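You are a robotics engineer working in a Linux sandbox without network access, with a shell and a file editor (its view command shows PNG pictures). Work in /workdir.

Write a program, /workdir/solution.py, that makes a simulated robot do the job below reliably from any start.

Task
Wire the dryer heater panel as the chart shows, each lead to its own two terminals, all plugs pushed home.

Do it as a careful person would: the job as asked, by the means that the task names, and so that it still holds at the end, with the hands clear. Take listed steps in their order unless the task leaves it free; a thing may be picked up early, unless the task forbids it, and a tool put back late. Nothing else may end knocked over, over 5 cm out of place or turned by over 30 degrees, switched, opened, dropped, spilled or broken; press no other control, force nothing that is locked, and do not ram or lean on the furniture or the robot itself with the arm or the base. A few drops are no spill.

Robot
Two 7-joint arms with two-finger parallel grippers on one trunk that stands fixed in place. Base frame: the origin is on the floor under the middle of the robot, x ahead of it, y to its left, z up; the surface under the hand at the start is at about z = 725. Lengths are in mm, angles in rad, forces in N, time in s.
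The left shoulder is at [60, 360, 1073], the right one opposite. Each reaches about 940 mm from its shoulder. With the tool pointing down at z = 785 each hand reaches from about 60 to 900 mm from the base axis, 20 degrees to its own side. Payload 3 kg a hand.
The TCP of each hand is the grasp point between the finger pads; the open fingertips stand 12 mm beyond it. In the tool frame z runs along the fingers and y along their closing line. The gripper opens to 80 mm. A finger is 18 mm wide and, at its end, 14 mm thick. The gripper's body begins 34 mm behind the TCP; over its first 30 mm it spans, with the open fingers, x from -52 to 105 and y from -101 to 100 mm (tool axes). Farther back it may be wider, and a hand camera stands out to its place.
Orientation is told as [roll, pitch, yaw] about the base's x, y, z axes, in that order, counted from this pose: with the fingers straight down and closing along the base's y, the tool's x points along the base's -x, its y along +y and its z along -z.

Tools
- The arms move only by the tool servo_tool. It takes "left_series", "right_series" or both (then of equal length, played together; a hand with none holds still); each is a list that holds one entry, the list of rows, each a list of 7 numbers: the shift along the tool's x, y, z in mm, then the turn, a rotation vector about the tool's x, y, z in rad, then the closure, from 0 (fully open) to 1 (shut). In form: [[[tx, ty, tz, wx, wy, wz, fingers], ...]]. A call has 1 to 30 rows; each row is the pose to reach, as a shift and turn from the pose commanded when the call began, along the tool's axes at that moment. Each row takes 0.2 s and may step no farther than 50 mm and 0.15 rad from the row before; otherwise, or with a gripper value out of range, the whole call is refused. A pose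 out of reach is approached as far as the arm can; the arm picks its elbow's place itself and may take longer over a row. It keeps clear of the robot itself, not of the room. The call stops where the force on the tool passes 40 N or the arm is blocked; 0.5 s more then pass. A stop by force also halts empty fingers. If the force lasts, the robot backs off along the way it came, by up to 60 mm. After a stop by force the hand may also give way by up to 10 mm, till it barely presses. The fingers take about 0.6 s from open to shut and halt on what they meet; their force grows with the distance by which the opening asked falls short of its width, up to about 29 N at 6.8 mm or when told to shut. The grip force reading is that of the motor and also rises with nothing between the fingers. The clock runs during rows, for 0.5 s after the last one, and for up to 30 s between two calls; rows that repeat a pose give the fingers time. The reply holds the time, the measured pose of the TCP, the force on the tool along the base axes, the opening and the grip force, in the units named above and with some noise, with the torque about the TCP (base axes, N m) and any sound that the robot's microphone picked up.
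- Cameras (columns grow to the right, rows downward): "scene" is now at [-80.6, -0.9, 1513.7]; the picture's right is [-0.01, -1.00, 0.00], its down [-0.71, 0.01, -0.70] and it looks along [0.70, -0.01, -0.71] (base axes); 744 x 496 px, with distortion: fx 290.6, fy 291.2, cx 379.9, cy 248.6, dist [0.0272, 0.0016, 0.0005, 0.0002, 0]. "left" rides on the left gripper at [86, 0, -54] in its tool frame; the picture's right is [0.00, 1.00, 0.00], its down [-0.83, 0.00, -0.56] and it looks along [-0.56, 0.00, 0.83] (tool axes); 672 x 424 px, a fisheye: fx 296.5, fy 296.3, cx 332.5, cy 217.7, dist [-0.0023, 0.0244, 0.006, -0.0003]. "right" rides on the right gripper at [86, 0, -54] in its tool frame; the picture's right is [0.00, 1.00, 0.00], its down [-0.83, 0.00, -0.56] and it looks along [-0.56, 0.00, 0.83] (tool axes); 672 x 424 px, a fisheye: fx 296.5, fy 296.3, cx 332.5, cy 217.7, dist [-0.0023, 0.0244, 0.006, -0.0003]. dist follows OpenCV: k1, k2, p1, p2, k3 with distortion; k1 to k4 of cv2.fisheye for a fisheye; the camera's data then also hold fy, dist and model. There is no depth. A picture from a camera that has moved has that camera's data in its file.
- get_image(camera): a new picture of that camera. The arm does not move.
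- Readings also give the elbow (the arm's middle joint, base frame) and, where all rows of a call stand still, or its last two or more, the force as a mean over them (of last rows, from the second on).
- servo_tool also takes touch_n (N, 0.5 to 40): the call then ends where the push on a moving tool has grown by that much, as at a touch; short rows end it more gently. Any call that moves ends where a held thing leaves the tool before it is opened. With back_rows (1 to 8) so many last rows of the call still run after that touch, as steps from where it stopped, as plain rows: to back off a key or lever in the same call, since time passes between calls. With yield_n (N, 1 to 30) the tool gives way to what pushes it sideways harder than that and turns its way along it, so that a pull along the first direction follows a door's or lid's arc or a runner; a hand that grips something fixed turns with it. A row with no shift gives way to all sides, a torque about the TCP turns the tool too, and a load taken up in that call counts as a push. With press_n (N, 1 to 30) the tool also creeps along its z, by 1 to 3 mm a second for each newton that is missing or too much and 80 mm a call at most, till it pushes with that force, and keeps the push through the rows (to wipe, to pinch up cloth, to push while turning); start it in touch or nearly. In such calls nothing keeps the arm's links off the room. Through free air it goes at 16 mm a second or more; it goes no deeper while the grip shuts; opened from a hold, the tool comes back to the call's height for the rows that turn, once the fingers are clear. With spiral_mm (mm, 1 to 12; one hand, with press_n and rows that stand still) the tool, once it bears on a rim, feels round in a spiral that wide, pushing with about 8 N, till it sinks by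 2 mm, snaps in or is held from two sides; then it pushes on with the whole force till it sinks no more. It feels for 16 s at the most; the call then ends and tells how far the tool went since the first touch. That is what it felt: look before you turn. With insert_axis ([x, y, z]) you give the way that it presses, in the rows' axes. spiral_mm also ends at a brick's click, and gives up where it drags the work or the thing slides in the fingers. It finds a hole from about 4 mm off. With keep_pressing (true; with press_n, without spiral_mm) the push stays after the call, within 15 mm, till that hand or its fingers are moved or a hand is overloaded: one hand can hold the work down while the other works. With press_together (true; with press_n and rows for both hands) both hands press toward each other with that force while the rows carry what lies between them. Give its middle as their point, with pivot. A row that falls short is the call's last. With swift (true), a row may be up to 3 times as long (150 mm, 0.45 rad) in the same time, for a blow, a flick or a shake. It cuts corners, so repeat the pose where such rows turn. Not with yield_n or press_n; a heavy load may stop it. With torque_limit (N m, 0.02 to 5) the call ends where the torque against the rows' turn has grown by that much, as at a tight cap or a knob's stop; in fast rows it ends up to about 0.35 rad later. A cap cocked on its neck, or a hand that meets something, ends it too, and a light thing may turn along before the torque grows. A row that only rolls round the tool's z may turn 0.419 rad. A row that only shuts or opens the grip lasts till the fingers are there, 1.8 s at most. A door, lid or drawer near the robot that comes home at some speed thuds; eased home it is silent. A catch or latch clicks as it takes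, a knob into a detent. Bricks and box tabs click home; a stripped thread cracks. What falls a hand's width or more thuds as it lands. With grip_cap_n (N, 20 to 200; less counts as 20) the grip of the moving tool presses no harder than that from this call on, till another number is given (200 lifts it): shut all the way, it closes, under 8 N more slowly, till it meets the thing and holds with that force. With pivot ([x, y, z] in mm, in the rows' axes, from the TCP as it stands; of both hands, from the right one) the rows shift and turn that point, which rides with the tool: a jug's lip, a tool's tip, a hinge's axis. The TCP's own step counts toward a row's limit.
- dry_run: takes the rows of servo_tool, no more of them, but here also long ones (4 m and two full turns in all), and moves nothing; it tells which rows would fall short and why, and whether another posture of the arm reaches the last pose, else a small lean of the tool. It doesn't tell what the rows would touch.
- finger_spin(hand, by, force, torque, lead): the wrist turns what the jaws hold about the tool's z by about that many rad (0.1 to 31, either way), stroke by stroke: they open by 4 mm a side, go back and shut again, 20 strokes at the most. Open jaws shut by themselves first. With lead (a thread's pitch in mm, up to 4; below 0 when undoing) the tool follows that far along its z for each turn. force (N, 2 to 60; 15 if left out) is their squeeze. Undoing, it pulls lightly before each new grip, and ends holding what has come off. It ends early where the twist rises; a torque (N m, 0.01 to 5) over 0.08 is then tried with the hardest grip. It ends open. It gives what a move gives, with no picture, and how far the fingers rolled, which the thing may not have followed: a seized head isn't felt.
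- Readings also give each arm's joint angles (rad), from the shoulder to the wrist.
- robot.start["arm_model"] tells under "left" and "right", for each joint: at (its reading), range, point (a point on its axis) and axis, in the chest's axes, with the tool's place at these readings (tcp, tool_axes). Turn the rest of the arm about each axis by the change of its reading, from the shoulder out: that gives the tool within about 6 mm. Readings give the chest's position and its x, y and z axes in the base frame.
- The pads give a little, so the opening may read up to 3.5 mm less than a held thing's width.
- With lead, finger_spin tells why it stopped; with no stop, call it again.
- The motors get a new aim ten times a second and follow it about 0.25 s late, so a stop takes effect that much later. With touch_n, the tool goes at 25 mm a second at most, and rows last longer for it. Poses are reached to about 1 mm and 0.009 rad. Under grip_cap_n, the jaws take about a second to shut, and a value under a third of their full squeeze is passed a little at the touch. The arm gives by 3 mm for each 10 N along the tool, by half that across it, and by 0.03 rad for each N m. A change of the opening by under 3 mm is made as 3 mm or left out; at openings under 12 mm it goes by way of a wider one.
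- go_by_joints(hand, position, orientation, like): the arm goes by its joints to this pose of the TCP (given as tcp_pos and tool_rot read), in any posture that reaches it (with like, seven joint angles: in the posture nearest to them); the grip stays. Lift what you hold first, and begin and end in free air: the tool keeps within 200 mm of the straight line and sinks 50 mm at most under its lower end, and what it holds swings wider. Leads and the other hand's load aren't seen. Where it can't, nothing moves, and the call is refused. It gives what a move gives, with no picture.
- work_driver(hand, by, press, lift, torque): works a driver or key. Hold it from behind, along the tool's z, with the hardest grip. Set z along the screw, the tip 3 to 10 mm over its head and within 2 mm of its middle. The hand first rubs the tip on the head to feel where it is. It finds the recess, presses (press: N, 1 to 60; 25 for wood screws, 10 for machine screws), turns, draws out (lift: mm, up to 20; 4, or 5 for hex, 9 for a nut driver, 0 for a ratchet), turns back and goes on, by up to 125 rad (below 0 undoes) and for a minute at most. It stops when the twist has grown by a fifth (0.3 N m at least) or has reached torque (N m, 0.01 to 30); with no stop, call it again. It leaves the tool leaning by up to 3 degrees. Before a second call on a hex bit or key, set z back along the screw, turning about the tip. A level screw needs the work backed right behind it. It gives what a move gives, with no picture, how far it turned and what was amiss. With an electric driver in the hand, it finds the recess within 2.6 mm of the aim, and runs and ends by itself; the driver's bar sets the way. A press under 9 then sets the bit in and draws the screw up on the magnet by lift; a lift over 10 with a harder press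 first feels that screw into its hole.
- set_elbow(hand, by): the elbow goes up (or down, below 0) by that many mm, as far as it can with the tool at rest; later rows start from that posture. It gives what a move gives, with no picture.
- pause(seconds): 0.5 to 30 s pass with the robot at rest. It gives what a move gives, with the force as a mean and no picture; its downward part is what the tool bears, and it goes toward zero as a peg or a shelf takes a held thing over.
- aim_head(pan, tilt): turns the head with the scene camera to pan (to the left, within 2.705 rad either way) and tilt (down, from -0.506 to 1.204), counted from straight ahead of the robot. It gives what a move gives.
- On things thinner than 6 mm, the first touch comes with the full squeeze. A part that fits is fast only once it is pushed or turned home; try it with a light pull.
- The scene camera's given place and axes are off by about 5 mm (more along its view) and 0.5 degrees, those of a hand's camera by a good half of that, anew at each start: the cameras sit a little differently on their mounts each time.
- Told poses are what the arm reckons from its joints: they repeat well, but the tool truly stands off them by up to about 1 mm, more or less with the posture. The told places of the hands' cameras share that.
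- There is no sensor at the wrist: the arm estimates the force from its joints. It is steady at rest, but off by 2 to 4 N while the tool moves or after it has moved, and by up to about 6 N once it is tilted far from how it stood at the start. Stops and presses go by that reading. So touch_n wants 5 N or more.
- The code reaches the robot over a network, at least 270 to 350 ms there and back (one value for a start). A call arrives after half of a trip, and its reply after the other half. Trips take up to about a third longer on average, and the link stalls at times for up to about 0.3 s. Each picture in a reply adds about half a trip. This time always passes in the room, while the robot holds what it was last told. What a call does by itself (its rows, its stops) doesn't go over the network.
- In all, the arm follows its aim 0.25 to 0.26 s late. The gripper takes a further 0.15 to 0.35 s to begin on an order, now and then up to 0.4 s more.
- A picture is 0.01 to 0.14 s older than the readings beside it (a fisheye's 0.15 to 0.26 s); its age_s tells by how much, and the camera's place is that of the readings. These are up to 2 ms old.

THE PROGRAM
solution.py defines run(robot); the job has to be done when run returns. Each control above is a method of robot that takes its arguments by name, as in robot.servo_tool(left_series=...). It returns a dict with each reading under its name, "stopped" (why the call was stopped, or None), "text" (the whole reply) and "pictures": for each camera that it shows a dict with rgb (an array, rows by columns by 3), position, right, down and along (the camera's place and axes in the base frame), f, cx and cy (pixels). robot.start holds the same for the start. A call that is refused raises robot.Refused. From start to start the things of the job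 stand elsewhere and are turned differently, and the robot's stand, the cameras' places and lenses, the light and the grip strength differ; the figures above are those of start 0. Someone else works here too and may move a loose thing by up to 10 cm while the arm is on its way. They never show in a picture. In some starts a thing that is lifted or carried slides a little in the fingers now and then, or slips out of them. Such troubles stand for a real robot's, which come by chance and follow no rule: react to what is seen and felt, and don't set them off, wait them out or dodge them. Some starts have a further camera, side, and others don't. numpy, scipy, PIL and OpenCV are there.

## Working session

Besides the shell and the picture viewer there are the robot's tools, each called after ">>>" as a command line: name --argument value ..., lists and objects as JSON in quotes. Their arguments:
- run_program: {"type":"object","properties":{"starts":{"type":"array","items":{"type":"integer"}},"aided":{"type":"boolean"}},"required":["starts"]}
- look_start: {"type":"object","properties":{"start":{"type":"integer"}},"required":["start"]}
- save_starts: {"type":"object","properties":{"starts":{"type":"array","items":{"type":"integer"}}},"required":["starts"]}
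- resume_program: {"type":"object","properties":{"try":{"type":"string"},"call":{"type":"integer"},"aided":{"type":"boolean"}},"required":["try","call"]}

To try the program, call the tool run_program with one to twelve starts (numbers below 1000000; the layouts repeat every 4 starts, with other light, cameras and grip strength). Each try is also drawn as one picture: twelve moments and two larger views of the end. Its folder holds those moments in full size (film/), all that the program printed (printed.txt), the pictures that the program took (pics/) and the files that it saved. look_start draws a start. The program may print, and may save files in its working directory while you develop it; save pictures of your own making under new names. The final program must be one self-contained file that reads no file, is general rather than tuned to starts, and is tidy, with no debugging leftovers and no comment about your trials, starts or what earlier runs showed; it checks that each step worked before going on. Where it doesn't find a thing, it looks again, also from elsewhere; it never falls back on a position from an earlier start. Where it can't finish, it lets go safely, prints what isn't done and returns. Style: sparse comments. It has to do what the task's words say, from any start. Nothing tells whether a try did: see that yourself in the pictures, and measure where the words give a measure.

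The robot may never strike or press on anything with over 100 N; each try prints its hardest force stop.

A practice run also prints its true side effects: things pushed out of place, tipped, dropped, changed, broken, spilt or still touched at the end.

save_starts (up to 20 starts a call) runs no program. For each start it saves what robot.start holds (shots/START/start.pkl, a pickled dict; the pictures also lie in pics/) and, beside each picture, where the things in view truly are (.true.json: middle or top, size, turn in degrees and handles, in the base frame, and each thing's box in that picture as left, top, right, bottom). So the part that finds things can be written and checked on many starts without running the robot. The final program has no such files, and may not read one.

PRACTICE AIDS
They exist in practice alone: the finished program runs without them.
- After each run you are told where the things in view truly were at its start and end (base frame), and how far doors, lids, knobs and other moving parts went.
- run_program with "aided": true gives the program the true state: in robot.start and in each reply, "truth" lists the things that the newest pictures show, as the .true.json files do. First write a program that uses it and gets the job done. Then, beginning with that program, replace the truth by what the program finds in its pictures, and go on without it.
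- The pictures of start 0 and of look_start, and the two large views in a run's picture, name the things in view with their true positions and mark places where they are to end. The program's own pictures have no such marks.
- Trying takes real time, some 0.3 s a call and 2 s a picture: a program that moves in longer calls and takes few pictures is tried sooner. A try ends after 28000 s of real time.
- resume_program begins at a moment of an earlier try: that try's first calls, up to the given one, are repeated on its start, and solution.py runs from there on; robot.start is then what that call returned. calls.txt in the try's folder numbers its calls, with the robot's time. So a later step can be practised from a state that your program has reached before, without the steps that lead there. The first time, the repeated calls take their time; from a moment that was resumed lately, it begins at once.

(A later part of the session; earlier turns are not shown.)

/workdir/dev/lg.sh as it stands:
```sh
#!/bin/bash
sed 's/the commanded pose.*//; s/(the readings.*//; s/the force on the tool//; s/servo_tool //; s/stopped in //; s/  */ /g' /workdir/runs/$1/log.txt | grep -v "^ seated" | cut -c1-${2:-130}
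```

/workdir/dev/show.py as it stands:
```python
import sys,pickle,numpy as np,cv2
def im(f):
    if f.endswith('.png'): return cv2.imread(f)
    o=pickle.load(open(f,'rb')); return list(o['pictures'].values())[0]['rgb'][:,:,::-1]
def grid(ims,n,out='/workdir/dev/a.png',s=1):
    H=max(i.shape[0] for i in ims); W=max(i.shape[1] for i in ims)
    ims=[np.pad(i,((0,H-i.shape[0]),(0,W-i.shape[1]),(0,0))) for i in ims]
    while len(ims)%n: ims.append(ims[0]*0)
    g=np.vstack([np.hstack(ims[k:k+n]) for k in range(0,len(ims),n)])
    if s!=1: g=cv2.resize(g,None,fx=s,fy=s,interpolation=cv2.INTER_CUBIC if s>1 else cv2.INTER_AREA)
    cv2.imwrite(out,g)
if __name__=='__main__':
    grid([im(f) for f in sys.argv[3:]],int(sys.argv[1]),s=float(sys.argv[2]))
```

```bash
cd /workdir; cat src/m4_rig.py src/m5_plan.py src/dbg.py dev/x4.py
```

```text
# ------------------------------------------------------------------- motion

class Rig:
    """The robot, with moves given as poses in the base frame."""

    DOWN = np.diag([-1.0, 1.0, -1.0])

    def __init__(self, robot):
        self.robot, self.reading = robot, robot.start
        self.arms = {h: Arm(robot.start, h) for h in HANDS}
        self.opening = {h: 80.0 for h in HANDS}
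        self.mount = {h: np.zeros(6) for h in HANDS}
        self.aim = {h: self.pose(h) for h in HANDS}
        self.sounds = []

    def call(self, name, **arguments):
        reply = getattr(self.robot, name)(**arguments)
        if "left_tcp_pos" in reply:
            self.reading = reply
        self.sounds += re.findall(r"snap|pop", " ".join(re.findall(r"heard.*", reply["text"])))
        return reply

    def pose(self, hand):
        R = Rotation.from_euler("xyz", self.reading[hand + "_tool_rot"]).as_matrix() @ self.DOWN
        return np.array(self.reading[hand + "_tcp_pos"], float), R

    def gap(self, hand):
        return self.reading[hand + "_finger_gap"]

    def force(self, hand):
        return np.array(self.reading[hand + "_contact_force"], float)

    def look(self, hand):
        picture = self.call("get_image", camera=hand)["pictures"][hand]
        return View(picture, hand, self.pose(hand), self.mount[hand])

    def wait(self, seconds):
        self.call("pause", seconds=seconds)

    def origin(self, hand):
        """The pose that rows count from: the last aim where a load holds the hand off it."""
        return self.aim[hand] if norm(self.aim[hand][0] - self.pose(hand)[0]) > 2.5 else self.pose(hand)

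    def play(self, tracks, **options):
        series = {}
        for hand, track in tracks.items():
            p0, R0 = self.origin(hand)
            closure = 1 - self.opening[hand] / 80
            series[hand + "_series"] = [[np.r_[R0.T @ (p - p0), turn_vector(R0.T @ R), closure].tolist()
                                         for p, R in track]]
        reply = self.call("servo_tool", **series, **options)
        short = "out of reach" in reply["text"] and any(self.miss(h, tracks[h][-1]) > 3 for h in tracks)
        stopped = reply["stopped"] or ("it fell short" if short else None)
        for hand, track in tracks.items():
            self.aim[hand] = self.pose(hand) if stopped else track[-1]
        return stopped

    def move(self, paths, step=30.0, **options):
        """Lead one or both hands through equally many poses; returns why it stopped, if it did."""
        tracks, last = {h: [] for h in paths}, {h: self.origin(h) for h in paths}
        for goals in zip(*paths.values()):
            goals = dict(zip(paths, goals))
            rows = max(max(norm(goals[h][0] - last[h][0]) / step,
                           norm(turn_vector(last[h][1].T @ goals[h][1])) / 0.11) for h in paths)
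            for share in np.linspace(0, 1, int(rows) + 2)[1:]:
                for h in paths:
                    tracks[h].append(between(last[h], goals[h], share))
            last = goals
        for first in range(0, len(tracks[next(iter(paths))]), 30):
            part = {h: track[first:first + 30] for h, track in tracks.items()}
            stopped = self.play(part, **options)
            if stopped:
                return stopped
        return None

    def miss(self, hand, pose):
        p, R = self.pose(hand)
        return norm(p - pose[0]) + 60 * norm(turn_vector(R.T @ pose[1]))

    def go(self, hand, *poses, **options):
        stopped = self.move({hand: poses}, **options)
        if stopped:
            raise Trouble(f"the {hand} hand was stopped: {stopped}")

    def go_both(self, paths, **options):
        stopped = self.move(paths, **options)
        if stopped:
            raise Trouble(f"the hands were stopped: {stopped}")

    def settle(self, hand, pose):
        for _ in range(3):
            if norm(self.pose(hand)[0] - pose[0]) < 0.45:
                break
            self.go(hand, pose)

    def swing(self, hand, pose):
        """Go by the joints, which also brings the arm into an easy posture."""
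        posture = self.arms[hand].solve(*pose)
        if posture is None:
            raise Trouble(f"a pose is out of the {hand} hand's reach")
        angles = Rotation.from_matrix(pose[1] @ self.DOWN).as_euler("xyz")
        try:
            self.call("go_by_joints", hand=hand, position=pose[0].tolist(), orientation=angles.tolist(),
                      like=posture.tolist())
            self.aim[hand] = self.pose(hand)
        except self.robot.Refused:
            self.go(hand, pose)
        if self.miss(hand, pose) > 10:
            raise Trouble(f"the {hand} hand did not arrive")

    def lower_elbow(self, hand, height):
        excess = self.reading[hand + "_elbow"][2] - height
        if excess > 8:
            self.call("set_elbow", hand=hand, by=-excess)

    def fingers(self, hand, opening):
        self.opening[hand] = opening
        if self.play({hand: [self.origin(hand)]}):
            self.play({hand: [self.origin(hand)]})
        for _ in range(3):
            gap = self.gap(hand)
            if abs(gap - opening) < 2 or (opening == 0 and gap < 14):
                break
            self.wait(0.5)
        return self.gap(hand)


# ----------------------------------------------------------------- planning

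LEAN = 26.0
SEAT = np.array([0.5, 0.0, 8.8])


def holding(tip, yaw):
    """The pose of a hand that holds a plug upright with its tip at this point."""
    R = attitude(yaw, 92.5 - LEAN)
    return tip + UP * NOSE - R @ SEAT, R


def shortfall(distance, wanted):
    return np.maximum(0, 1 - np.asarray(distance) / wanted) ** 2


def price(option):
    return option[0]


def shifted(pose, by):
    return pose[0] + by, pose[1]


def arches(a, b):
    """Courses that a cord between two terminals may take, from upright to fallen over either way."""
    share, flop = np.linspace(0, 1, 17)[:, None], np.radians(np.arange(-75, 76, 25))[:, None, None]
    rise = 1.75 * np.sqrt(max(CORD ** 2 - 1.1 * norm(b - a) ** 2, 0)) * share * (1 - share)
    sideways = unit(np.cross(UP, b - a))
    return a + (b - a) * share ** 2 * (3 - 2 * share) + UP * 33 + rise * (UP * np.cos(flop) + sideways * np.sin(flop))


class Planner:
    """Chooses the order of the leads and how the hands stand, to keep clear of what is plugged already."""

    YAWS = np.arange(-110, 41, 10)

    def __init__(self, arms, panel, wiring):
        self.arms, self.sockets, self.wiring = arms, panel.sockets, wiring
        self.cords = {colour: arches(*self.sockets[list(pair)]) for colour, pair in wiring.items()}
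        self.ease, self.hazards, self.as_second = {}, {}, {}
        for (colour, pair), hand in itertools.product(wiring.items(), HANDS):
            for terminal, mate in (pair, pair[::-1]):
                key, yaws = (hand, terminal), SIDE[hand] * self.YAWS
                poses = [holding(self.sockets[terminal] - UP * PIN, yaw) for yaw in yaws]
                self.ease[key] = np.array([arms[hand].strain(*pose) for pose in poses])
                self.hazards[key] = {c: np.array([self.hazard(pose, [c]) for pose in poses])
                                     for c in wiring if c != colour}
                away = unit(self.sockets[terminal] - self.sockets[mate])
                self.as_second[key] = np.array([self.bump(pose, mate) + 2 * max(0, away @ heading(yaw))
                                                for pose, yaw in zip(poses, yaws)])

    def bump(self, pose, terminal, gap=20):
        """Cost of the gripper coming near a seated plug."""
        room = clearance(pose, self.sockets[terminal] + np.outer([4, 14, 24, 33], UP), gap) - [6, 6, 6, 2]
        return 5 * shortfall(room, 6).sum() + 0.2 * shortfall(room, 20).sum()

    def hazard(self, pose, colours, gap=20):
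        """Cost of bumping these leads, or of getting the camera under their cords."""
        cost, back = 0, unit(pose[1][:, 0] * [1, 1, 0])
        for colour in colours:
            cords = self.cords[colour]
            behind, aside, above = np.moveaxis((cords - pose[0]) @ np.c_[back, np.cross(UP, back), UP], -1, 0)
            cost += 20 * ((behind > 45) & (behind < 150) & (np.abs(aside) < 32) & (above > -10)).any(1).mean()
            cost += 0.02 * shortfall(clearance(pose, cords.reshape(-1, 3), gap), 15).sum()
            cost += sum(self.bump(pose, terminal, gap) for terminal in self.wiring[colour])
        return cost

    def stance(self, hand, terminal, done, second=False):
        """Cost and yaw of the best way for a hand to stand over a terminal."""
        key = hand, terminal
        costs = self.ease[key] + sum(self.hazards[key][c] for c in done) + second * self.as_second[key]
        return costs.min(), SIDE[hand] * float(self.YAWS[costs.argmin()])

    def ways(self, colour, done):
        """(cost, first hand, its terminal and yaw, the other's yaw), best first."""
        found, pair = [], self.wiring[colour]
        for first, (a, b) in itertools.product(HANDS, (pair, pair[::-1])):
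            (cost, yaw), (more, later) = self.stance(first, a, done), self.stance(OTHER[first], b, done, True)
            crossed = SIDE[first] * (self.sockets[b] - self.sockets[a])[1] > 30
            found.append((cost + more + 1.5 * crossed, first, a, yaw, later))
        return sorted(found)

    def order(self, done):
        """The remaining leads, in the order that is least in its own way."""
        @functools.cache
        def rest(done):
            options = [(0, ())] * (len(done) == len(self.wiring))
            for colour in set(self.wiring) - done:
                cost, later = rest(done | {colour})
                options.append((cost + self.ways(colour, done)[0][0], (colour, *later)))
            return min(options)
        return rest(frozenset(done))[1]

    def arms_apart(self, poses):
        links = {hand: self.arms[hand].links(*poses[hand]) for hand in HANDS}
        return min(hands_apart(*poses.values()), norm(links["left"][:, None] - links["right"]).min() - 150,
                   *(clearance(poses[hand], links[OTHER[hand]]).min() - 70 for hand in HANDS))

    def waiting(self, first, terminal, yaw, later, done):
        """Cost and pose of the best place for the second hand to wait in while the first plug goes in."""
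        socket, second, side = self.sockets[terminal], OTHER[first], SIDE[first]
        over, options = [holding(socket + UP * h, yaw) for h in (-PIN, 40)], []
        for way, facing in itertools.product(range(-30, 61, 15), range(20, 101, 20)):
            toward = heading(-side * (90 + way))
            pose = holding(socket + toward * 130 + UP * 90, side * facing)
            cost = 20 * shortfall(min(hands_apart(o, pose) for o in over), 70) + self.hazard(pose, done)
            cost += 0.3 * max(0, -toward @ heading(yaw)) + 0.3 * (1 + toward @ heading(side * facing))
            options.append((cost + abs(side * facing - later) / 300, pose))
        options = [(cost + 20 * shortfall(self.arms_apart({first: over[0], second: pose}), 70)
                    + self.arms[second].strain(*pose), pose) for cost, pose in sorted(options, key=price)[:8]]
        return min(options, key=price)

    def route(self, colour, done):
        """The hand that goes first, its terminal and yaw, and the pose that the other waits in."""
        best = (np.inf, None)
        for cost, first, a, yaw, later in self.ways(colour, done):
            if cost < best[0]:
                more, pose = self.waiting(first, a, yaw, later, done)
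                best = min(best, (cost + more, (first, a, yaw, pose)), key=price)
        if best[1] is None:
            raise Trouble(f"the {colour} lead's terminals are out of reach")
        return best[1]



# ---- development only
import pickle as _pk, time as _time, os as _os
np.set_printoptions(precision=1, suppress=True, linewidth=200)
_call = Rig.call
def _logged(self, name, **k):
    self.n = getattr(self, 'n', 0) + 1
    o = _call(self, name, **k)
    self.reply = o
    extra = [l for l in o['text'].split('\n') if l.strip() and not any(l.startswith(s) for s in ('t:', 'left_', 'right_', 'chest', 'head ', 'left joints', 'right joints', 'stops so far'))]
    if 'heard: snap' in extra: extra=[e for e in extra if 'snap' not in e and 'as much as was asked' not in e]
    extra=[e for e in extra if 'as much as was asked' not in e or k.get('touch_n') not in (6,12)]
    if name != 'get_image' and extra:
        print('   [%d %s t=%s] %s' % (self.n, name, o.get('t'), [e[:150].replace('the force on the tool changed by as much as was asked; the commanded pose now lies on the row', 'TOUCH').split("'s line")[0] for e in extra]))
    if name == 'get_image':
        self.truth = o.get('truth')
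    return o
Rig.call = _logged
_look = Rig.look
def _saved(self, hand, tag=''):
    v = _look(self, hand)
    pic = dict(self.reply['pictures'][hand])
    pic['rgb'] = cv2.imencode('.png', pic['rgb'])[1]
    import sys
    who = tag or sys._getframe(1).f_code.co_name
    v.n = self.n
    _pk.dump(dict(pic=pic, hand=hand, pose=v.pose, mount=self.mount[hand], truth=self.truth, gap=self.gap(hand), other=self.pose(OTHER[hand]), other_gap=self.gap(OTHER[hand]), note=getattr(self, 'note', None)), open('v%04d_%s_%s.pkl' % (self.n, hand, who), 'wb'))
    return v
Rig.look = _saved

_MODEL = {'left': {'at': [0.15882, 0.20525, 0.11414, 1.98165, -0.02845, 0.95644, 0.28658], 'range': [[-2.86234, 2.86234], [-1.72788, 1.72788], [-2.86234, 2.86234], [0.10472, 3.03687], [-2.86234, 2.86234], [-0.57596, 3.12414], [-3.64774, 2.07694]], 'point': [[60.0, 360.0, 0.0], [60.0, 360.0, 0.0], [123.6, 349.8, 309.4], [201.4, 327.8, 292.7], [548.5, 227.8, 138.6], [548.5, 227.8, 138.6], [632.9, 202.9, 31.5]], 'axis': [[0.0, 0.0, -1.0], [0.1582, 0.9874, 0.0], [-0.2013, 0.0323, -0.979], [0.2672, 0.9634, -0.0232], [-0.7835, 0.2312, 0.5767], [0.2831, 0.9591, 0.0], [0.0004, -0.0002, 1.0]], 'slides': [False, False, False, False, False, False, False], 'tcp': [632.8, 203.0, -68.5], 'tool_axes': [[-1.0, 0.0005, 0.0004], [0.0005, 1.0, 0.0002], [-0.0004, 0.0002, -1.0]]}, 'right': {'at': [0.2248, -0.05096, 0.07924, 2.36841, 0.00576, 0.82449, 0.30037], 'range': [[-2.86234, 2.86234], [-1.72788, 1.72788], [-2.86234, 2.86234], [0.10472, 3.03687], [-2.86234, 2.86234], [-0.57596, 3.12414], [-3.64774, 2.07694]], 'point': [[60.0, -360.0, 0.0], [60.0, -360.0, 0.0], [44.3, -363.6, 315.6], [122.9, -338.9, 319.8], [445.5, -238.6, 119.5], [445.5, -238.6, 119.5], [529.5, -212.6, 12.5]], 'axis': [[0.0, 0.0, 1.0], [-0.2229, 0.9748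, 0.0], [-0.0497, -0.0114, 0.9987], [-0.2992, 0.9542, -0.004], [0.7011, 0.217, -0.6793], [-0.2955, 0.9553, 0.0002], [-0.0004, 0.0, -1.0]], 'slides': [False, False, False, False, False, False, False], 'tcp': [529.5, -212.6, -87.5], 'tool_axes': [[-1.0, 0.0003, 0.0004], [0.0003, 1.0, 0.0], [-0.0004, 0.0, -1.0]]}}
_init = Rig.__init__
def _resumed(self, robot):
    if 'arm_model' not in robot.start:
        robot.start['arm_model'] = _MODEL
    _init(self, robot)
    self.opening = {h: (0 if self.gap(h) < 14 else min(80, self.gap(h))) for h in HANDS}
Rig.__init__ = _resumed
# logging against the truth; the truth steers nothing
def _wrap(cls,name,before=None,after=None):
    f=getattr(cls,name)
    def g(self,*a,**k):
        if before: before(self,*a,**k)
        r=f(self,*a,**k)
        if after: after(self,r,*a,**k)
        return r
    setattr(cls,name,g)
def _plugs(rig,colour): return [t for t in (rig.truth or []) if t['name']==colour+' plug']
def _held(job,hand,tag):
    rig=job.rig; rig.look(hand,tag); p,R=rig.pose(hand); T=_plugs(rig,rig.note)
    if T:
        t=min(T,key=lambda t:norm(t['centre']-p)); m=R.T@(t['centre']-p); d=m-SEAT
        print('  ',tag,hand,'ahead %.1f left %.1f down %.1f'%(-.9*d[0]+.44*d[2],d[1],.44*d[0]+.9*d[2]),'tilt',t.get('tilt'),'gap',rig.gap(hand))
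def _start(job,colour):
    job.rig.note=colour; print('=====',colour,job.rig.n,job.rig.reading['t'])
_wrap(Job,'connect',_start)
def _located(job,r,hand):
    T=_plugs(job.rig,job.rig.note); t=min(T,key=lambda t:t['centre'][2]) if T else None
    if r is None: print('NOHANG',job.rig.n,t and (t['centre'],t['tilt'])); return
    print('   hang',job.rig.n,hand,r.middle-job.stage(),'err',t and r.middle-t['centre'],'tilt',t and t.get('tilt'),np.degrees(r.axis[:2]).round(),np.round(r.scores*100),r.colour)
_wrap(Job,'locate',None,_located)
_wrap(Job,'take',None,lambda j,r,h,c:_held(j,h,'taken'))
def _sighted(j,r,h,t,y):
    _held(j,h,'hover'); j.np=0; j.shift=(r-j.panel.sockets[t])@np.c_[heading(y),heading(y+90),UP]; j.pl=[]
_wrap(Job,'sight',None,_sighted)
_mv=Rig.move
def _move(self,paths,step=30.,**o):
    r=_mv(self,paths,step,**o); self.zs=getattr(self,'zs',[])[-3:]+[self.pose(next(iter(paths)))[0][2]]; return r
Rig.move=_move
def _probed(j,r,h,level):
    j.pl.append('%.1f/%.1f'%tuple(z-level[0][2] for z in j.rig.zs[-2:]))
    if len(j.pl) in (6,14): print('   probes',*j.pl); _held(j,h,'probing')
_wrap(Job,'probe',None,_probed)
_wrap(Job,'push_in',None,lambda j,r,h,t,y:print('   in' if len(j.pl)<4 else 'SLOW in',j.rig.n,'T%d'%(t+1),h,y,'shift',j.shift,'end %.1f'%(j.rig.pose(h)[0][2]-holding(j.panel.sockets[t],y)[0][2]),len(j.pl),*j.pl[-4:]))
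_wrap(Job,'drag_clear',None,lambda j,r,h,p,i,c:print('   dragged',p[0],i,r[0]))
_wrap(Job,'lift',None,lambda j,r,c:[print('   lifted',j.rig.n,h,j.rig.pose(h)[0],j.rig.gap(h),j.hang[h]) for h in j.hang])
_wrap(Job,'study_chart',None,lambda j,r:print('  ',j.panel.centre,j.wiring,j.rig.n))
_se=seated; _S=[]
def seated(views,panel,t,c):
    r=_se(views,panel,t,c); _S.append('%d:%.0f/%.0f%s'%(t+1,100*max(seated.info[0]),100*max(seated.info[1]),'' if r else ' OUT')); return r
def _insp(j,r):
    print('OUT' if 'OUT' in str(_S) else '   seated',' '.join(_S)); _S.clear()
_wrap(Job,'inspect',None,_insp)
def _attempt(self,step,*a):
    import traceback
    try: step(*a); return True
    except self.troubles as e:
        print('Setback',self.rig.n,getattr(self.rig,'note',''),'<'.join(f.name for f in traceback.extract_tb(e.__traceback__)[::-1] if f.name not in('g','_attempt','advance')),str(e)[:130])
        for h in HANDS: self.rig.look(h,'setback')
        self.nset=getattr(self,'nset',0)+1
        if self.nset>=10: raise RuntimeError('too many')
        return False
Job.attempt=_attempt
_run=run
def run(robot):
    import traceback,builtins,io
    log=open('log.txt','w'); real=builtins.print; keep=[]
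    def quiet(*a,**k):
        s=io.StringIO(); real(*a,file=s); log.write(s.getvalue()); log.flush(); keep.append(s.getvalue().rstrip())
    globals()['print']=quiet
    try: _run(robot)
    except Exception as e:
        quiet('EXC',' < '.join('%s:%d'%(f.name,f.lineno) for f in traceback.extract_tb(e.__traceback__)[::-1] if f.name!='g'),repr(e)[:300])
    real('\n'.join(l[:160] for l in keep if not l.startswith(('   ','====')))[-700:])
```

```bash
cd /workdir; dev/lg.sh 031_start20 150 | head -220
```

```text
 [739.7 29.8 762.6] {'red': (1, 2), 'orange': (3, 10), 'yellow': (5, 11), 'blue': (4, 9), 'purple': (7, 8), 'white': (0, 6)} 32
===== purple 32 65.9
 [45 t=93.5] ['row 1 (right hand): passed its limit at 40 N 
 dragged [ 702.5 -219.9 738. ] 42.0 [ 662.8 -231.3 738. ]
 lifted 55 right [ 662.8 -232.6 739.7] 10.9 (58, 234.0)
 hang 65 left [ 4.3 7.2 -4.3] err [-0.1 -1.4 0.7] tilt 2 [-3. 2.] [94. 90. 86.] purple
 taken left ahead -0.9 left -0.6 down 0.9 tilt 13 gap 11.1
 hang 85 right [-5.8 7.6 -1.3] err [-2.2 0.1 0.7] tilt 4 [ 0. -4.] [91. 87. 78.] purple
 taken right ahead -0.5 left -0.0 down -0.2 tilt 12 gap 11.2
 hover right ahead 3.2 left 2.8 down 0.1 tilt 3 gap 11.2
 [106 t=231.9] ['row 16 (right hand): TOUCH']
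 [107 t=236.7] ['row 20 (right hand): TOUCH']
 [120 t=264.5] ['row 16 (right hand): TOUCH']
 [121 t=270.4] ['row 24 (right hand): TOUCH']
Setback 122 purple push_in<plug_first the plug did not go into terminal 9
 hang 136 right [-7.9 3.7 6. ] err [-2.2 -1.9 2. ] tilt 7 [-5. -7.] [85. 83. 78.] purple
Setback 142 purple take the fingers missed the hanging plug
 hang 157 right [-5.9 7.7 6.2] err [-2.3 -0.9 2.2] tilt 7 [-7. -7.] [86. 81. 86.] purple
Setback 165 purple take the fingers missed the hanging plug
 [178 t=397.8] ['heard: thud']
Setback 179 purple take no purple plug hung fit to be taken
Setback 203 purple find_lead<lift the purple lead was not found
Setback 227 purple find_lead<lift the purple lead was not found
Setback 251 purple find_lead<lift the purple lead was not found
Setback 275 purple find_lead<lift the purple lead was not found
===== blue 295 590.1
 lifted 305 left [563.6 267. 740.2] 10.9 (58, 234.0)
 hang 315 right [-2.1 -5.6 -5.4] err [-1.4 0.8 1.6] tilt 1 [3. 0.] [95. 85. 81.] blue
 taken right ahead 2.4 left 0.7 down 3.6 tilt 9 gap 11.2
 hang 331 left [ 1.6 -3.1 -2.9] err [ 0.2 -0.6 1.1] tilt 3 [0. 9.] [96. 93. 92.] blue
 taken left ahead -0.7 left -1.0 down 3.6 tilt 10 gap 10.0
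 hover right ahead 5.5 left 0.5 down 4.6 tilt 0 gap 10.9
 in 359 T5 right 110.0 shift [-0.9 -0.7 1.3] end -7.2 2 1.4/1.3 -1.2/-4.0
 hover left ahead 0.2 left -0.5 down 2.7 tilt 0 gap 10.0
 in 374 T10 left -80.0 shift [-0.9 0.8 -0.6] end -8.8 1 -0.4/-3.0
===== white 393 794.5
 lifted 407 right [ 660.6 -370.4 740. ] 10.9 (58, 234.0)
 hang 417 left [ 2.3 2.9 -5.1] err [ 1.9 63.3 -230.1] tilt 90 [-3. 9.] [86. 76. 88.] None
 taken left ahead 77.0 left 51.8 down -220.5 tilt 90 gap 10.9
 hang 437 right [-5.6 7.8 0. ] err [-2. 0.3 2. ] tilt 1 [-2. 0.] [94. 84. 77.] None
 in 462 T1 right 70.0 shift [-1. -0.7 -0.6] end -11.4 2 -1.2/-1.0 -1.6/-5.7
 in 480 T7 left -100.0 shift [0. 0. 0.] end -12.9 1 -2.1/-7.1
===== red 499 1028.8
 lifted 513 right [ 641.1 -282.1 740.1] 10.9 (58, 234.0)
 hang 523 left [ 0.8 4.5 -5.9] err [-0.5 -1. 1.1] tilt 2 [-3. 6.] [94. 95. 86.] red
 taken left ahead -1.6 left -0.5 down -0.5 tilt 12 gap 11.2
 hang 540 right [-5.3 9.7 1.8] err [-1.7 1.1 1.8] tilt 2 [-2. 0.] [94. 83. 75.] red
 taken right ahead -2.4 left 0.0 down 0.9 tilt 13 gap 11.2
 hover right ahead 0.7 left 1.3 down -0.6 tilt 1 gap 11.2
 probes -2.1/-1.6 -1.2/-1.2 -1.3/-1.5 -1.4/-1.4 -1.5/-1.6 -1.7/-1.8
 probing right ahead 0.2 left 1.7 down -1.3 tilt 6 gap 10.9
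 [605 t=1255.1] ['row 16 (right hand): TOUCH']
 [606 t=1260.2] ['row 21 (right hand): TOUCH']
 probes -2.1/-1.6 -1.2/-1.2 -1.3/-1.5 -1.4/-1.4 -1.5/-1.6 -1.7/-1.8 -1.5/-1.6 -1.8/-1.9 -4.4/-6.0 -4.5/-4.5 -4.2/-4.3 -4.4/-4.3 -4.3/-4.3 -6.0/-6.0
 probing right ahead -0.5 left 2.2 down -3.5 tilt 12 gap 10.0
Setback 646 red push_in<plug_first the plug did not go into terminal 2
 hang 660 right [-5.9 4.3 7.1] err [-1.3 -0.2 2.1] tilt 9 [-7. -5.] [93. 83. 87.] red
Setback 668 red take the fingers missed the hanging plug
EXC _attempt:1405 < connect:1282 < work:1307 < run:1314 < run:1415 RuntimeError('too many')
```

```bash
cd /workdir; ls runs/031_start20 | head -80; cat dev/sv.py; cat dev/env2.py; cat dev/t12.py
```

```text
calls.txt
film
film.png
log.txt
pics
printed.txt
solution.py
v0001_left_survey.pkl
v0002_right_survey.pkl
v0006_left_survey.pkl
v0008_left_survey.pkl
v0010_left_survey.pkl
v0012_left_survey.pkl
v0015_right_survey.pkl
v0017_right_survey.pkl
v0019_right_survey.pkl
v0021_right_survey.pkl
v0024_left_study_chart.pkl
v0026_left_study_chart.pkl
v0030_right_study_chart.pkl
v0035_left_find_lead.pkl
v0039_right_find_lead.pkl
v0042_right_grasp.pkl
v0051_right_grasp.pkl
v0061_left_locate.pkl
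v0064_left_locate.pkl
v0065_right_locate.pkl
v0073_left_taken.pkl
v0081_right_locate.pkl
v0084_right_locate.pkl
v0085_left_locate.pkl
v0092_right_taken.pkl
v0096_right_sight.pkl
v0098_right_sight.pkl
v0099_right_hover.pkl
v0123_left_setback.pkl
v0124_right_setback.pkl
v0132_right_locate.pkl
v0135_right_locate.pkl
v0136_left_locate.pkl
v0143_left_setback.pkl
v0144_right_setback.pkl
v0153_right_locate.pkl
v0156_right_locate.pkl
v0157_left_locate.pkl
v0166_left_setback.pkl
v0167_right_setback.pkl
v0180_left_setback.pkl
v0181_right_setback.pkl
v0186_left_find_lead.pkl
v0190_right_find_lead.pkl
v0194_left_find_lead.pkl
v0198_right_find_lead.pkl
v0202_right_find_lead.pkl
v0204_left_setback.pkl
v0205_right_setback.pkl
v0210_left_find_lead.pkl
v0214_right_find_lead.pkl
v0218_left_find_lead.pkl
v0222_right_find_lead.pkl
v0226_right_find_lead.pkl
v0228_left_setback.pkl
v0229_right_setback.pkl
v0234_left_find_lead.pkl
v0238_right_find_lead.pkl
v0242_left_find_lead.pkl
v0246_right_find_lead.pkl
v0250_right_find_lead.pkl
v0252_left_setback.pkl
v0253_right_setback.pkl
v0258_left_find_lead.pkl
v0262_right_find_lead.pkl
v0266_left_find_lead.pkl
v0270_right_find_lead.pkl
v0274_right_find_lead.pkl
v0276_left_setback.pkl
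v0277_right_setback.pkl
v0288_left_inspect.pkl
v0293_right_inspect.pkl
v0298_left_find_lead.pkl
exec(open('/workdir/dev/env2.py').read())
ims=[]
for f in sys.argv[3:]:
    im=bgr(load(f)) if f.endswith('pkl') else cv2.imread(f)
    im=im.copy(); cv2.putText(im,os.path.basename(f)[:-4],(5,20),0,.6,(0,255,255),2); ims.append(im)
grid(ims,int(sys.argv[1]),s=float(sys.argv[2]))
import sys,glob,pickle,os,time
sys.path.insert(0,'/workdir/dev')
for _f in sorted(glob.glob('/workdir/src/m[0-9]*.py')): exec(compile(open(_f).read(),_f,'exec'))
from show import grid
np.set_printoptions(precision=2,suppress=True,linewidth=200)
ST=pickle.load(open('/workdir/shots/0/start.pkl','rb'))
ARM={h:Arm(ST,h) for h in HANDS}
def load(f,mount=None):
    d=pickle.load(open(f,'rb')); pic=dict(d['pic']); pic['rgb']=cv2.imdecode(pic['rgb'],1)
    v=View(pic,d['hand'],d['pose'],d['mount'] if mount is None else mount); v.d=d; v.f=f; return v
def startviews(i):
    s=pickle.load(open(f'/workdir/shots/{i}/start.pkl','rb'))
    return [View(s['pictures'][h],h,(np.array(s[h+'_tcp_pos']),Rotation.from_euler('xyz',s[h+'_tool_rot']).as_matrix()@Rig.DOWN)) for h in HANDS]
def bgr(v): return np.ascontiguousarray((v.rgb if hasattr(v,'rgb') else v)[:,:,::-1])
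exec(open('/workdir/dev/env2.py').read()); exec(open('/workdir/dev/m3c_new.py').read())
for run,sel in (('027_start20',[0,1,2,4,6,13,14,15,16,17]),('027_start21',[2,3,4,5]),('027_start23',[0,3,4])):
    fs=sorted(glob.glob('runs/'+run+'/*locate*'))
    for k in sel:
        vs=[load(f) for f in fs[3*k:3*k+3]]; t0=time.time(); h=Hanging(vs,np.array([568,29.5,795.]))
        T=[t for t in vs[2].d['truth'] if t['name']==vs[2].d['note']+' plug']; t=min(T,key=lambda t:t['centre'][2]) if T else None
        print(run[-2:],fs[3*k][-21:-11],vs[0].d['note'],h.found,h.scores,'tilt',np.degrees(np.arcsin(h.axis[:2])).round(),t and (t['tilt'],(h.middle-t['centre']).round(1).tolist()),'%.1fs'%(time.time()-t0))
def symmetry(v):
    y=np.arange(-34,34.01,.2); z=np.arange(-22,13,.5)
    pts=v.pose[0]+np.stack(np.broadcast_arrays(9.,y[None,:],z[:,None]),-1)@v.pose[1].T
    g=np.log(v.sample(pts).mean(-1).astype(np.float32)+15); g=cv2.GaussianBlur(g,(0,0),1.5); e=np.abs(np.gradient(g,axis=1)); e=np.tanh(e/ e.mean()/2).astype(np.float32)
    s=cv2.matchTemplate(e,np.ascontiguousarray(e[:,::-1][:,50:-50]),cv2.TM_CCOEFF_NORMED)
    return (peak(s)[1]-50)*.1,s.max()
for run in ('027_start20','027_start21','027_start22','027_start23','022_start3'):
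    for h in HANDS:
        print(run,h,np.array([symmetry(load(f))[0] for f in sorted(glob.glob('runs/%s/*%s_hover*'%(run,h)))[:7]]))
```

```bash
cd /workdir; dev/lg.sh 031_start23 150; dev/lg.sh 031_start22 150 | grep -v hang; dev/lg.sh 031_start21 150 | grep -v hang
```

```text
 [740.5 30.3 761.6] {'red': (1, 2), 'orange': (3, 10), 'yellow': (5, 11), 'blue': (4, 9), 'purple': (7, 8), 'white': (0, 6)} 26
===== purple 26 53.2
 lifted 40 right [ 603.6 -218.5 738.9] 10.8 (58, 234.0)
 hang 50 left [ 3.1 9.5 -3.3] err [0.6 0.5 0.7] tilt 1 [-2. 3.] [96. 88. 89.] purple
 taken left ahead 1.9 left 0.1 down 4.0 tilt 13 gap 10.8
 hang 70 right [-3.6 6.3 -2.6] err [-0. 0.3 1.4] tilt 4 [-3. -5.] [96. 92. 90.] purple
 taken right ahead -0.6 left -0.5 down -0.6 tilt 14 gap 11.3
 hover right ahead -1.5 left 0.5 down -0.6 tilt 3 gap 11.2
 [96 t=208.0] ['row 14 (right hand): TOUCH']
 [97 t=212.4] ['row 17 (right hand): TOUCH']
 probes -2.0/-2.4 -2.9/-6.0 -3.7/-3.7 -3.9/-4.4 -3.8/-3.9 -3.9/-3.9
 probing right ahead -0.1 left 0.6 down -2.2 tilt 10 gap 10.1
 [147 t=313.5] ['row 16 (right hand): TOUCH']
 [148 t=318.3] ['row 19 (right hand): TOUCH']
Setback 149 purple push_in<plug_first the plug did not go into terminal 9
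 hang 163 right [-9.2 3.3 0.7] err [0.3 1.2 1.7] tilt 16 [-10. -14.] [92. 96. 96.] purple
 taken right ahead 4.0 left -0.7 down 4.6 tilt 24 gap 11.0
 hover right ahead 3.4 left 0.3 down 4.7 tilt 3 gap 11.0
 in 193 T9 right 70.0 shift [-0.3 -0.4 -0. ] end -7.3 2 3.9/3.8 1.7/-2.0
 hover left ahead 3.3 left -0.6 down 4.0 tilt 1 gap 9.8
 in 211 T8 left -90.0 shift [ 0.6 -0.1 0.3] end -6.9 1 2.3/0.5
===== blue 230 505.0
 lifted 240 left [574.7 429.4 739. ] 10.8 (58, 234.0)
 hang 250 right [ 0.3 -1.2 -3.9] err [ 0.8 -0.2 1.1] tilt 3 [ 0. -7.] [95. 86. 90.] blue
 taken right ahead -1.0 left -0.4 down 0.2 tilt 10 gap 11.3
 hang 269 left [ 0.7 -6.4 2.8] err [0.2 0.6 0.8] tilt 4 [0. 8.] [96. 91. 88.] blue
 taken left ahead 0.1 left 0.2 down 1.6 tilt 10 gap 11.3
 hover right ahead -1.7 left 0.1 down 0.1 tilt 0 gap 11.2
 in 293 T10 right 80.0 shift [-0.1 -0.3 0.1] end -10.9 1 -1.5/-2.6
 hover left ahead -0.2 left -0.0 down 1.6 tilt 1 gap 11.2
 in 311 T5 left -40.0 shift [-0.1 -0.5 0.3] end -11.1 1 0.2/-4.1
===== white 330 721.1
 lifted 344 right [ 583.7 -315.4 739.8] 10.8 (58, 234.0)
 hang 354 left [ 2.4 3.1 -5.1] err None tilt None [-2. 6.] [89. 68. 86.] None
 hang 374 right [-3.6 6.3 1.3] err [-0. -0.7 2.3] tilt 3 [-1. 0.] [92. 84. 81.] None
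 in 398 T7 left -90.0 shift [0.1 0. 0.3] end -10.5 1 0.0/-5.3
 in 413 T1 right 10.0 shift [ 0.4 -0.4 0.4] end -11.3 1 0.3/-4.5
===== red 432 943.1
 lifted 446 right [ 546.9 -266.9 739.6] 10.8 (58, 234.0)
 hang 456 left [ 1.6 4.8 -5.1] err [0.1 0.7 0.9] tilt 2 [-1. 4.] [97. 94. 83.] red
 taken left ahead 1.0 left 0.3 down 2.6 tilt 11 gap 11.0
 hang 476 right [-3.6 7.7 -0.3] err [-0. 0.7 1.7] tilt 4 [-3. -2.] [91. 85. 87.] red
 taken right ahead -0.1 left -0.2 down -1.9 tilt 14 gap 11.3
 hover right ahead -1.3 left 0.7 down -1.8 tilt 3 gap 11.3
 in 499 T2 right 30.0 shift [ 0.5 -0.6 0.1] end -12.7 1 -2.4/-4.4
 hover left ahead 1.3 left 0.3 down 2.5 tilt 0 gap 10.8
 in 516 T3 left 0.0 shift [-0.3 0.1 0.4] end -6.3 1 -0.7/-7.0
===== orange 535 1164.1
 lifted 545 left [637.8 441.9 739.6] 10.8 (58, 234.0)
 hang 555 right [ 0.7 -0.8 -4.1] err [0.2 0.2 0.9] tilt 3 [ 2. -7.] [90. 77. 91.] orange
 taken right ahead -2.1 left -0.7 down 2.0 tilt 9 gap 11.3
 hang 574 left [ 1. -8.1 0.5] err [ 0.5 -0.1 1.5] tilt 4 [0. 7.] [96. 89. 83.] orange
 taken left ahead 0.6 left -0.0 down 2.4 tilt 11 gap 11.2
 hover right ahead -3.0 left -0.3 down 2.8 tilt 1 gap 11.2
 probes 1.0/0.8 1.2/1.2 1.1/1.2 0.9/0.9 0.9/0.9 0.7/0.7
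 probing right ahead -2.6 left 0.3 down 1.4 tilt 0 gap 11.2
SLOW in 647 T11 right 110.0 shift [ 0.2 0.1 -0.2] end -11.1 8 0.9/0.9 0.7/0.7 0.7/0.7 -1.2/-4.1
 hover left ahead 0.7 left 0.9 down 2.8 tilt 2 gap 11.2
 in 665 T4 left 30.0 shift [0.2 0.3 0.4] end -8.1 1 -0.5/-3.3
===== yellow 684 1456.7
 lifted 694 left [623.3 302.7 739.2] 10.8 (58, 234.0)
 hang 704 right [ 3.1 -4.6 -3.6] err [0.6 0.4 1.4] tilt 2 [ 2. -3.] [90. 77. 89.] yellow
 taken right ahead -0.3 left 0.0 down 0.7 tilt 9 gap 11.3
 hang 723 left [ 1.9 -5.2 1.2] err [ 0.4 -0.2 1.2] tilt 4 [2. 7.] [96. 84. 83.] yellow
 taken left ahead 0.7 left 0.5 down 2.0 tilt 11 gap 11.3
 hover right ahead -0.2 left -0.3 down 0.7 tilt 0 gap 11.2
 probes -0.4/-0.6 -0.8/-0.8 -0.5/-0.5 -0.4/-0.4 -0.5/-0.3 -0.5/-5.5
 probing right ahead 0.0 left -0.7 down 0.2 tilt 3 gap 11.3
SLOW in 774 T12 right 90.0 shift [-0. 0.2 -0. ] end -11.9 6 -0.5/-0.5 -0.4/-0.4 -0.5/-0.3 -0.5/-5.5
 hover left ahead 0.9 left -0.1 down 2.0 tilt 3 gap 11.2
 in 794 T6 left 30.0 shift [0.2 0.6 0.2] end -11.8 2 1.0/1.1 -0.4/-4.0
All leads are plugged in as the chart shows.
 [740.6 30.9 761.9] {'red': (1, 2), 'orange': (3, 10), 'yellow': (5, 11), 'blue': (4, 9), 'purple': (7, 8), 'white': (0, 6)} 26
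===== purple 26 52.5
 lifted 40 right [ 552.3 -180.4 740. ] 10.8 (58, 234.0)
 taken left ahead -0.7 left -0.1 down 0.9 tilt 14 gap 11.0
 taken right ahead -1.3 left -0.2 down 0.2 tilt 13 gap 11.2
 hover right ahead -2.0 left -0.2 down 0.4 tilt 2 gap 11.0
 in 93 T9 right 70.0 shift [-0.6 -0.2 -0.1] end -11.8 1 -0.1/-2.4
 hover left ahead -0.2 left -0.6 down 0.5 tilt 1 gap 10.8
 in 111 T8 left -90.0 shift [ 0.2 -0.1 0. ] end -10.0 1 -2.6/-5.7
===== blue 130 272.7
 lifted 140 left [640.7 325.9 739.7] 10.8 (58, 234.0)
 taken right ahead -0.5 left -0.8 down 2.0 tilt 10 gap 11.2
 taken left ahead -0.1 left -0.4 down 3.1 tilt 9 gap 11.0
 hover right ahead -0.4 left -0.1 down 1.4 tilt 1 gap 11.0
 in 192 T10 right 80.0 shift [-0.8 0.1 -0. ] end -9.7 1 0.5/-1.1
 hover left ahead 0.0 left -1.1 down 3.4 tilt 1 gap 11.0
 in 210 T5 left -40.0 shift [-0.1 -0. 0.2] end -7.6 1 2.1/-2.7
===== white 229 482.0
 lifted 243 right [ 645. -336.9 739.9] 10.8 (58, 234.0)
 hover left ahead 108.3 left -66.0 down -82.3 tilt 1 gap 11.0
 in 304 T7 left -90.0 shift [ 0.4 -0.2 -0.2] end -8.0 3 0.7/0.7 1.3/1.4 -0.1/-3.6
 hover right ahead 0.2 left -0.1 down 1.0 tilt 1 gap 11.0
 in 329 T1 right 10.0 shift [ 0.1 -0.2 -0.1] end -10.0 2 -1.3/-1.3 -0.9/-5.2
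===== red 348 731.6
 lifted 362 right [ 634.8 -270.3 739.8] 10.8 (58, 234.0)
 taken left ahead -0.3 left -0.7 down 0.9 tilt 12 gap 10.0
 taken right ahead -2.1 left 0.1 down 0.6 tilt 10 gap 11.0
 hover right ahead -2.5 left 0.3 down 1.6 tilt 1 gap 10.8
 in 415 T2 right 30.0 shift [ 0.2 -0.2 -0.1] end -10.2 1 0.4/-4.0
 hover left ahead -1.1 left -0.1 down 1.8 tilt 2 gap 9.8
 in 433 T3 left 0.0 shift [0.1 0.3 0.3] end -9.5 1 -0.9/-3.9
===== orange 452 954.0
 lifted 462 left [666.9 430.2 740.1] 10.8 (58, 234.0)
 taken right ahead 0.5 left 0.1 down 2.0 tilt 8 gap 11.2
 taken left ahead 1.0 left -0.2 down 2.5 tilt 11 gap 11.0
 hover right ahead -0.3 left 0.0 down 2.3 tilt 1 gap 11.0
 in 514 T11 right 110.0 shift [-0.8 0.5 -0.3] end -8.9 1 1.2/-0.8
 hover left ahead -0.3 left -0.1 down 2.9 tilt 1 gap 11.0
 in 532 T4 left 30.0 shift [0.3 0.4 0.2] end -8.0 1 0.7/-3.0
===== yellow 551 1159.6
 lifted 561 left [574.3 247.3 739.5] 10.8 (58, 234.0)
 taken right ahead -2.3 left -0.6 down 2.9 tilt 8 gap 11.2
 taken left ahead 2.3 left 0.0 down 2.1 tilt 12 gap 11.0
 hover right ahead -2.5 left 0.1 down 2.9 tilt 1 gap 11.0
 in 628 T12 right 90.0 shift [-0.6 0.1 -0. ] end -8.5 3 0.6/0.5 1.0/1.0 1.2/-3.6
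 hover left ahead 1.3 left -0.1 down 2.8 tilt 2 gap 11.0
 [643 t=1352.1] ['row 15 (left hand): TOUCH']
 [644 t=1355.8] ['row 15 (left hand): passed its limit at 40 N 
 in 646 T6 left 30.0 shift [0.3 0.3 0.2] end -8.1 1 1.0/-0.4
All leads are plugged in as the chart shows.
 [739.9 29.4 761.8] {'red': (1, 2), 'orange': (3, 10), 'yellow': (5, 11), 'blue': (4, 9), 'purple': (7, 8), 'white': (0, 6)} 26
===== purple 26 51.1
 dragged [ 672.5 -219.3 738. ] 36.0 [ 624.2 -237.4 738. ]
 lifted 48 right [ 620.7 -240.4 739.6] 10.9 (58, 234.0)
 taken left ahead -0.0 left 0.4 down 1.8 tilt 13 gap 11.1
 taken right ahead -0.5 left 0.4 down -1.0 tilt 12 gap 11.6
 hover right ahead -0.0 left 0.7 down -1.2 tilt 1 gap 11.4
 in 101 T9 right 70.0 shift [-0.1 0.5 0.1] end -11.6 1 -3.5/-6.7
 hover left ahead 0.2 left 0.2 down 2.7 tilt 1 gap 11.0
 in 119 T8 left -90.0 shift [-0.1 -0. -0.1] end -8.6 1 1.4/-3.1
===== blue 138 287.2
 lifted 148 left [622.4 331. 739.5] 10.9 (58, 234.0)
 taken right ahead -0.5 left 0.8 down 3.1 tilt 11 gap 11.4
 taken left ahead -2.6 left 0.0 down 1.8 tilt 12 gap 11.4
 hover right ahead -0.4 left 0.2 down 3.2 tilt 1 gap 11.3
 in 199 T10 right 80.0 shift [-0.1 0.3 0.2] end -8.0 1 1.6/-3.3
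 hover left ahead -1.9 left 0.1 down 1.9 tilt 1 gap 11.3
 in 213 T5 left -40.0 shift [0.4 0.7 0.2] end -8.3 1 0.0/-8.5
===== white 232 484.7
 lifted 246 right [ 546.1 -374. 739.8] 10.9 (58, 234.0)
 in 300 T7 left -90.0 shift [-0. -0. -0.1] end -10.8 1 0.0/-4.6
 in 318 T1 right 10.0 shift [-0.4 0.3 -0.1] end -7.1 1 2.8/-1.5
===== red 337 701.7
 lifted 351 right [ 645. -284.2 739.7] 10.9 (58, 234.0)
 taken left ahead -0.1 left 0.7 down 1.3 tilt 11 gap 11.1
 taken right ahead 0.6 left 0.8 down 2.4 tilt 14 gap 11.1
 hover right ahead 0.2 left 1.0 down 3.6 tilt 1 gap 11.0
 in 401 T2 right 30.0 shift [-0.3 0.6 0.1] end -8.2 1 1.9/-2.6
 hover left ahead -0.1 left -0.1 down 0.1 tilt 3 gap 10.9
 in 419 T3 left 0.0 shift [0.1 0.5 0.2] end -9.9 1 -2.7/-5.2
===== orange 438 913.8
 lifted 448 left [639.8 443.5 739.3] 10.9 (58, 234.0)
 taken right ahead 4.2 left 0.8 down 2.9 tilt 8 gap 11.2
 taken left ahead 0.4 left 0.4 down 2.3 tilt 11 gap 11.2
 hover right ahead 5.1 left 1.0 down 2.9 tilt 0 gap 11.2
 in 508 T11 right 110.0 shift [-0.1 0.3 -0.1] end -8.1 2 2.2/2.1 1.7/-3.0
 hover left ahead 0.5 left 0.0 down 2.7 tilt 1 gap 11.1
 in 526 T4 left 30.0 shift [0.5 0.1 0.1] end -8.6 1 -0.3/-3.2
===== yellow 545 1131.4
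 lifted 555 left [556.5 295.5 740.4] 10.9 (58, 234.0)
 taken right ahead 3.1 left 0.2 down 1.5 tilt 9 gap 11.3
 taken left ahead -0.6 left -0.1 down 1.3 tilt 11 gap 10.9
 hover right ahead 2.8 left 0.6 down 1.8 tilt 1 gap 11.3
 in 604 T12 right 90.0 shift [-0. 0. 0.] end -9.1 1 -0.6/-3.9
 hover left ahead -0.6 left -0.0 down 1.6 tilt 2 gap 10.7
 in 619 T6 left 30.0 shift [-0.1 -0.2 0.6] end -10.3 1 -2.1/-5.5
All leads are plugged in as the chart shows.
```

```bash
cd /workdir/runs/031_start20; ls v*hover* v*taken* | head -30; cd /workdir; python3 dev/sv.py 2 1 runs/031_start20/v0096_right_sight.pkl runs/031_start20/v0098_right_sight.pkl runs/031_start20/v0123_left_setback.pkl runs/031_start20/v0124_right_setback.pkl
```

```text
v0073_left_taken.pkl
v0092_right_taken.pkl
v0099_right_hover.pkl
v0319_right_taken.pkl
v0339_left_taken.pkl
v0346_right_hover.pkl
v0368_left_hover.pkl
v0425_left_taken.pkl
v0441_right_taken.pkl
v0449_right_hover.pkl
v0471_left_hover.pkl
v0528_left_taken.pkl
v0544_right_taken.pkl
v0551_right_hover.pkl
```

View /workdir/dev/a.png

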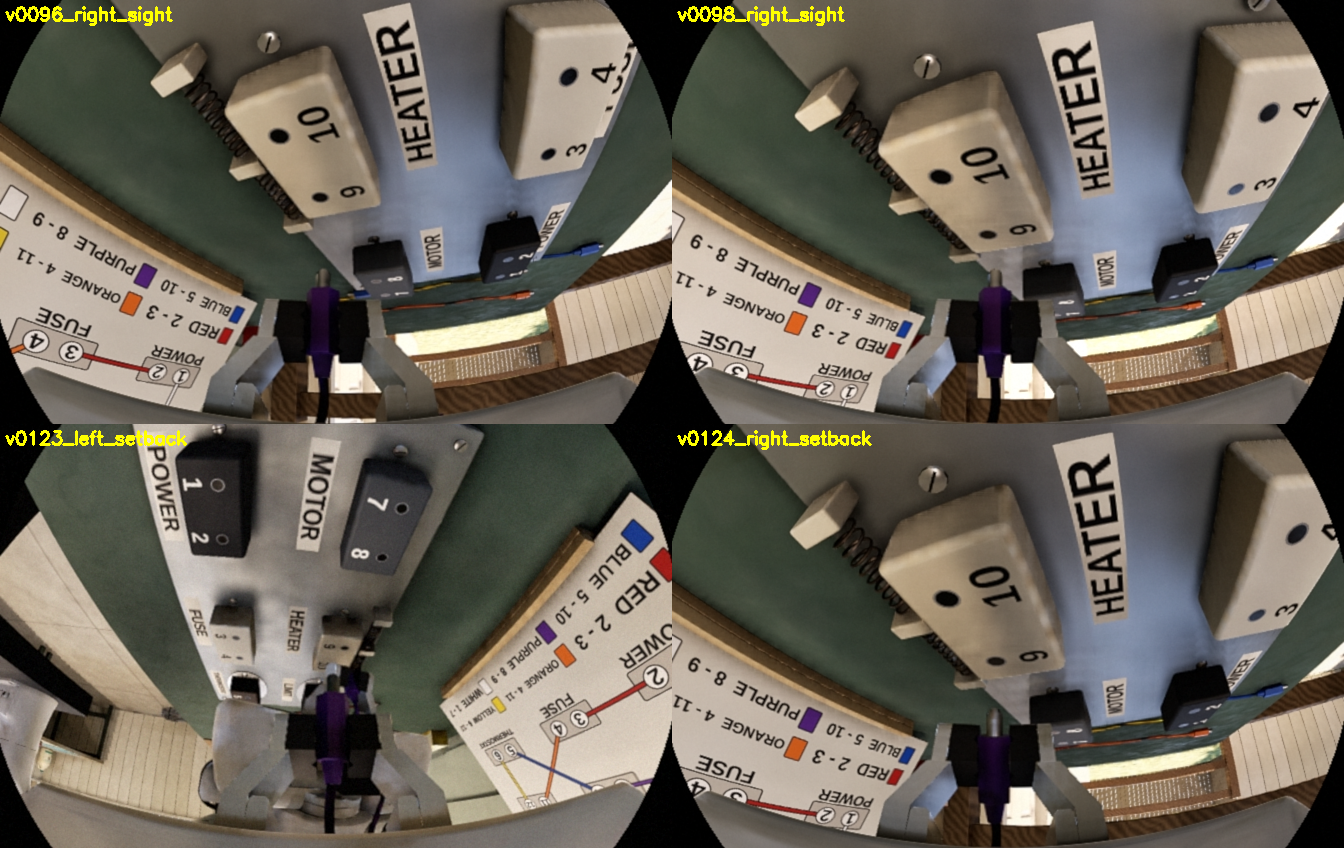

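```bash
cd /workdir; sed -n 124,168p runs/031_start20/calls.txt | cut -c1-260; python3 dev/sv.py 3 0.7 runs/031_start20/v0132_right_locate.pkl runs/031_start20/v0135_right_locate.pkl runs/031_start20/v0136_left_locate.pkl runs/031_start20/v0143_left_setback.pkl runs/031_start20/v0144_right_setback.pkl runs/031_start20/v0167_right_setback.pkl
```

```text
124 273.3 s get_image
125 290.0 s servo_tool
126 296.1 s servo_tool
127 298.1 s servo_tool
128 299.8 s servo_tool
129 300.9 s servo_tool
130 302.2 s servo_tool
131 305.6 s pause
132 305.9 s get_image
133 307.5 s servo_tool
134 309.4 s pause
135 309.7 s get_image
136 310.3 s get_image
137 312.8 s servo_tool
138 315.2 s servo_tool
139 316.3 s servo_tool
140 318.2 s servo_tool
141 320.0 s servo_tool
142 321.7 s servo_tool
143 322.0 s get_image
144 322.5 s get_image
145 323.8 s servo_tool
146 327.2 s servo_tool
147 330.4 s servo_tool
148 335.6 s go_by_joints
149 336.6 s servo_tool
150 338.7 s go_by_joints
151 341.0 s servo_tool
152 344.3 s pause
153 344.6 s get_image
154 346.5 s servo_tool
155 348.3 s pause
156 348.7 s get_image
157 349.2 s get_image
158 351.8 s servo_tool
159 354.3 s servo_tool
160 355.4 s servo_tool
161 356.4 s servo_tool
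162 357.6 s servo_tool
163 359.4 s servo_tool
164 361.1 s servo_tool
165 362.8 s servo_tool
166 363.1 s get_image
167 363.6 s get_image
168 364.9 s servo_tool
```

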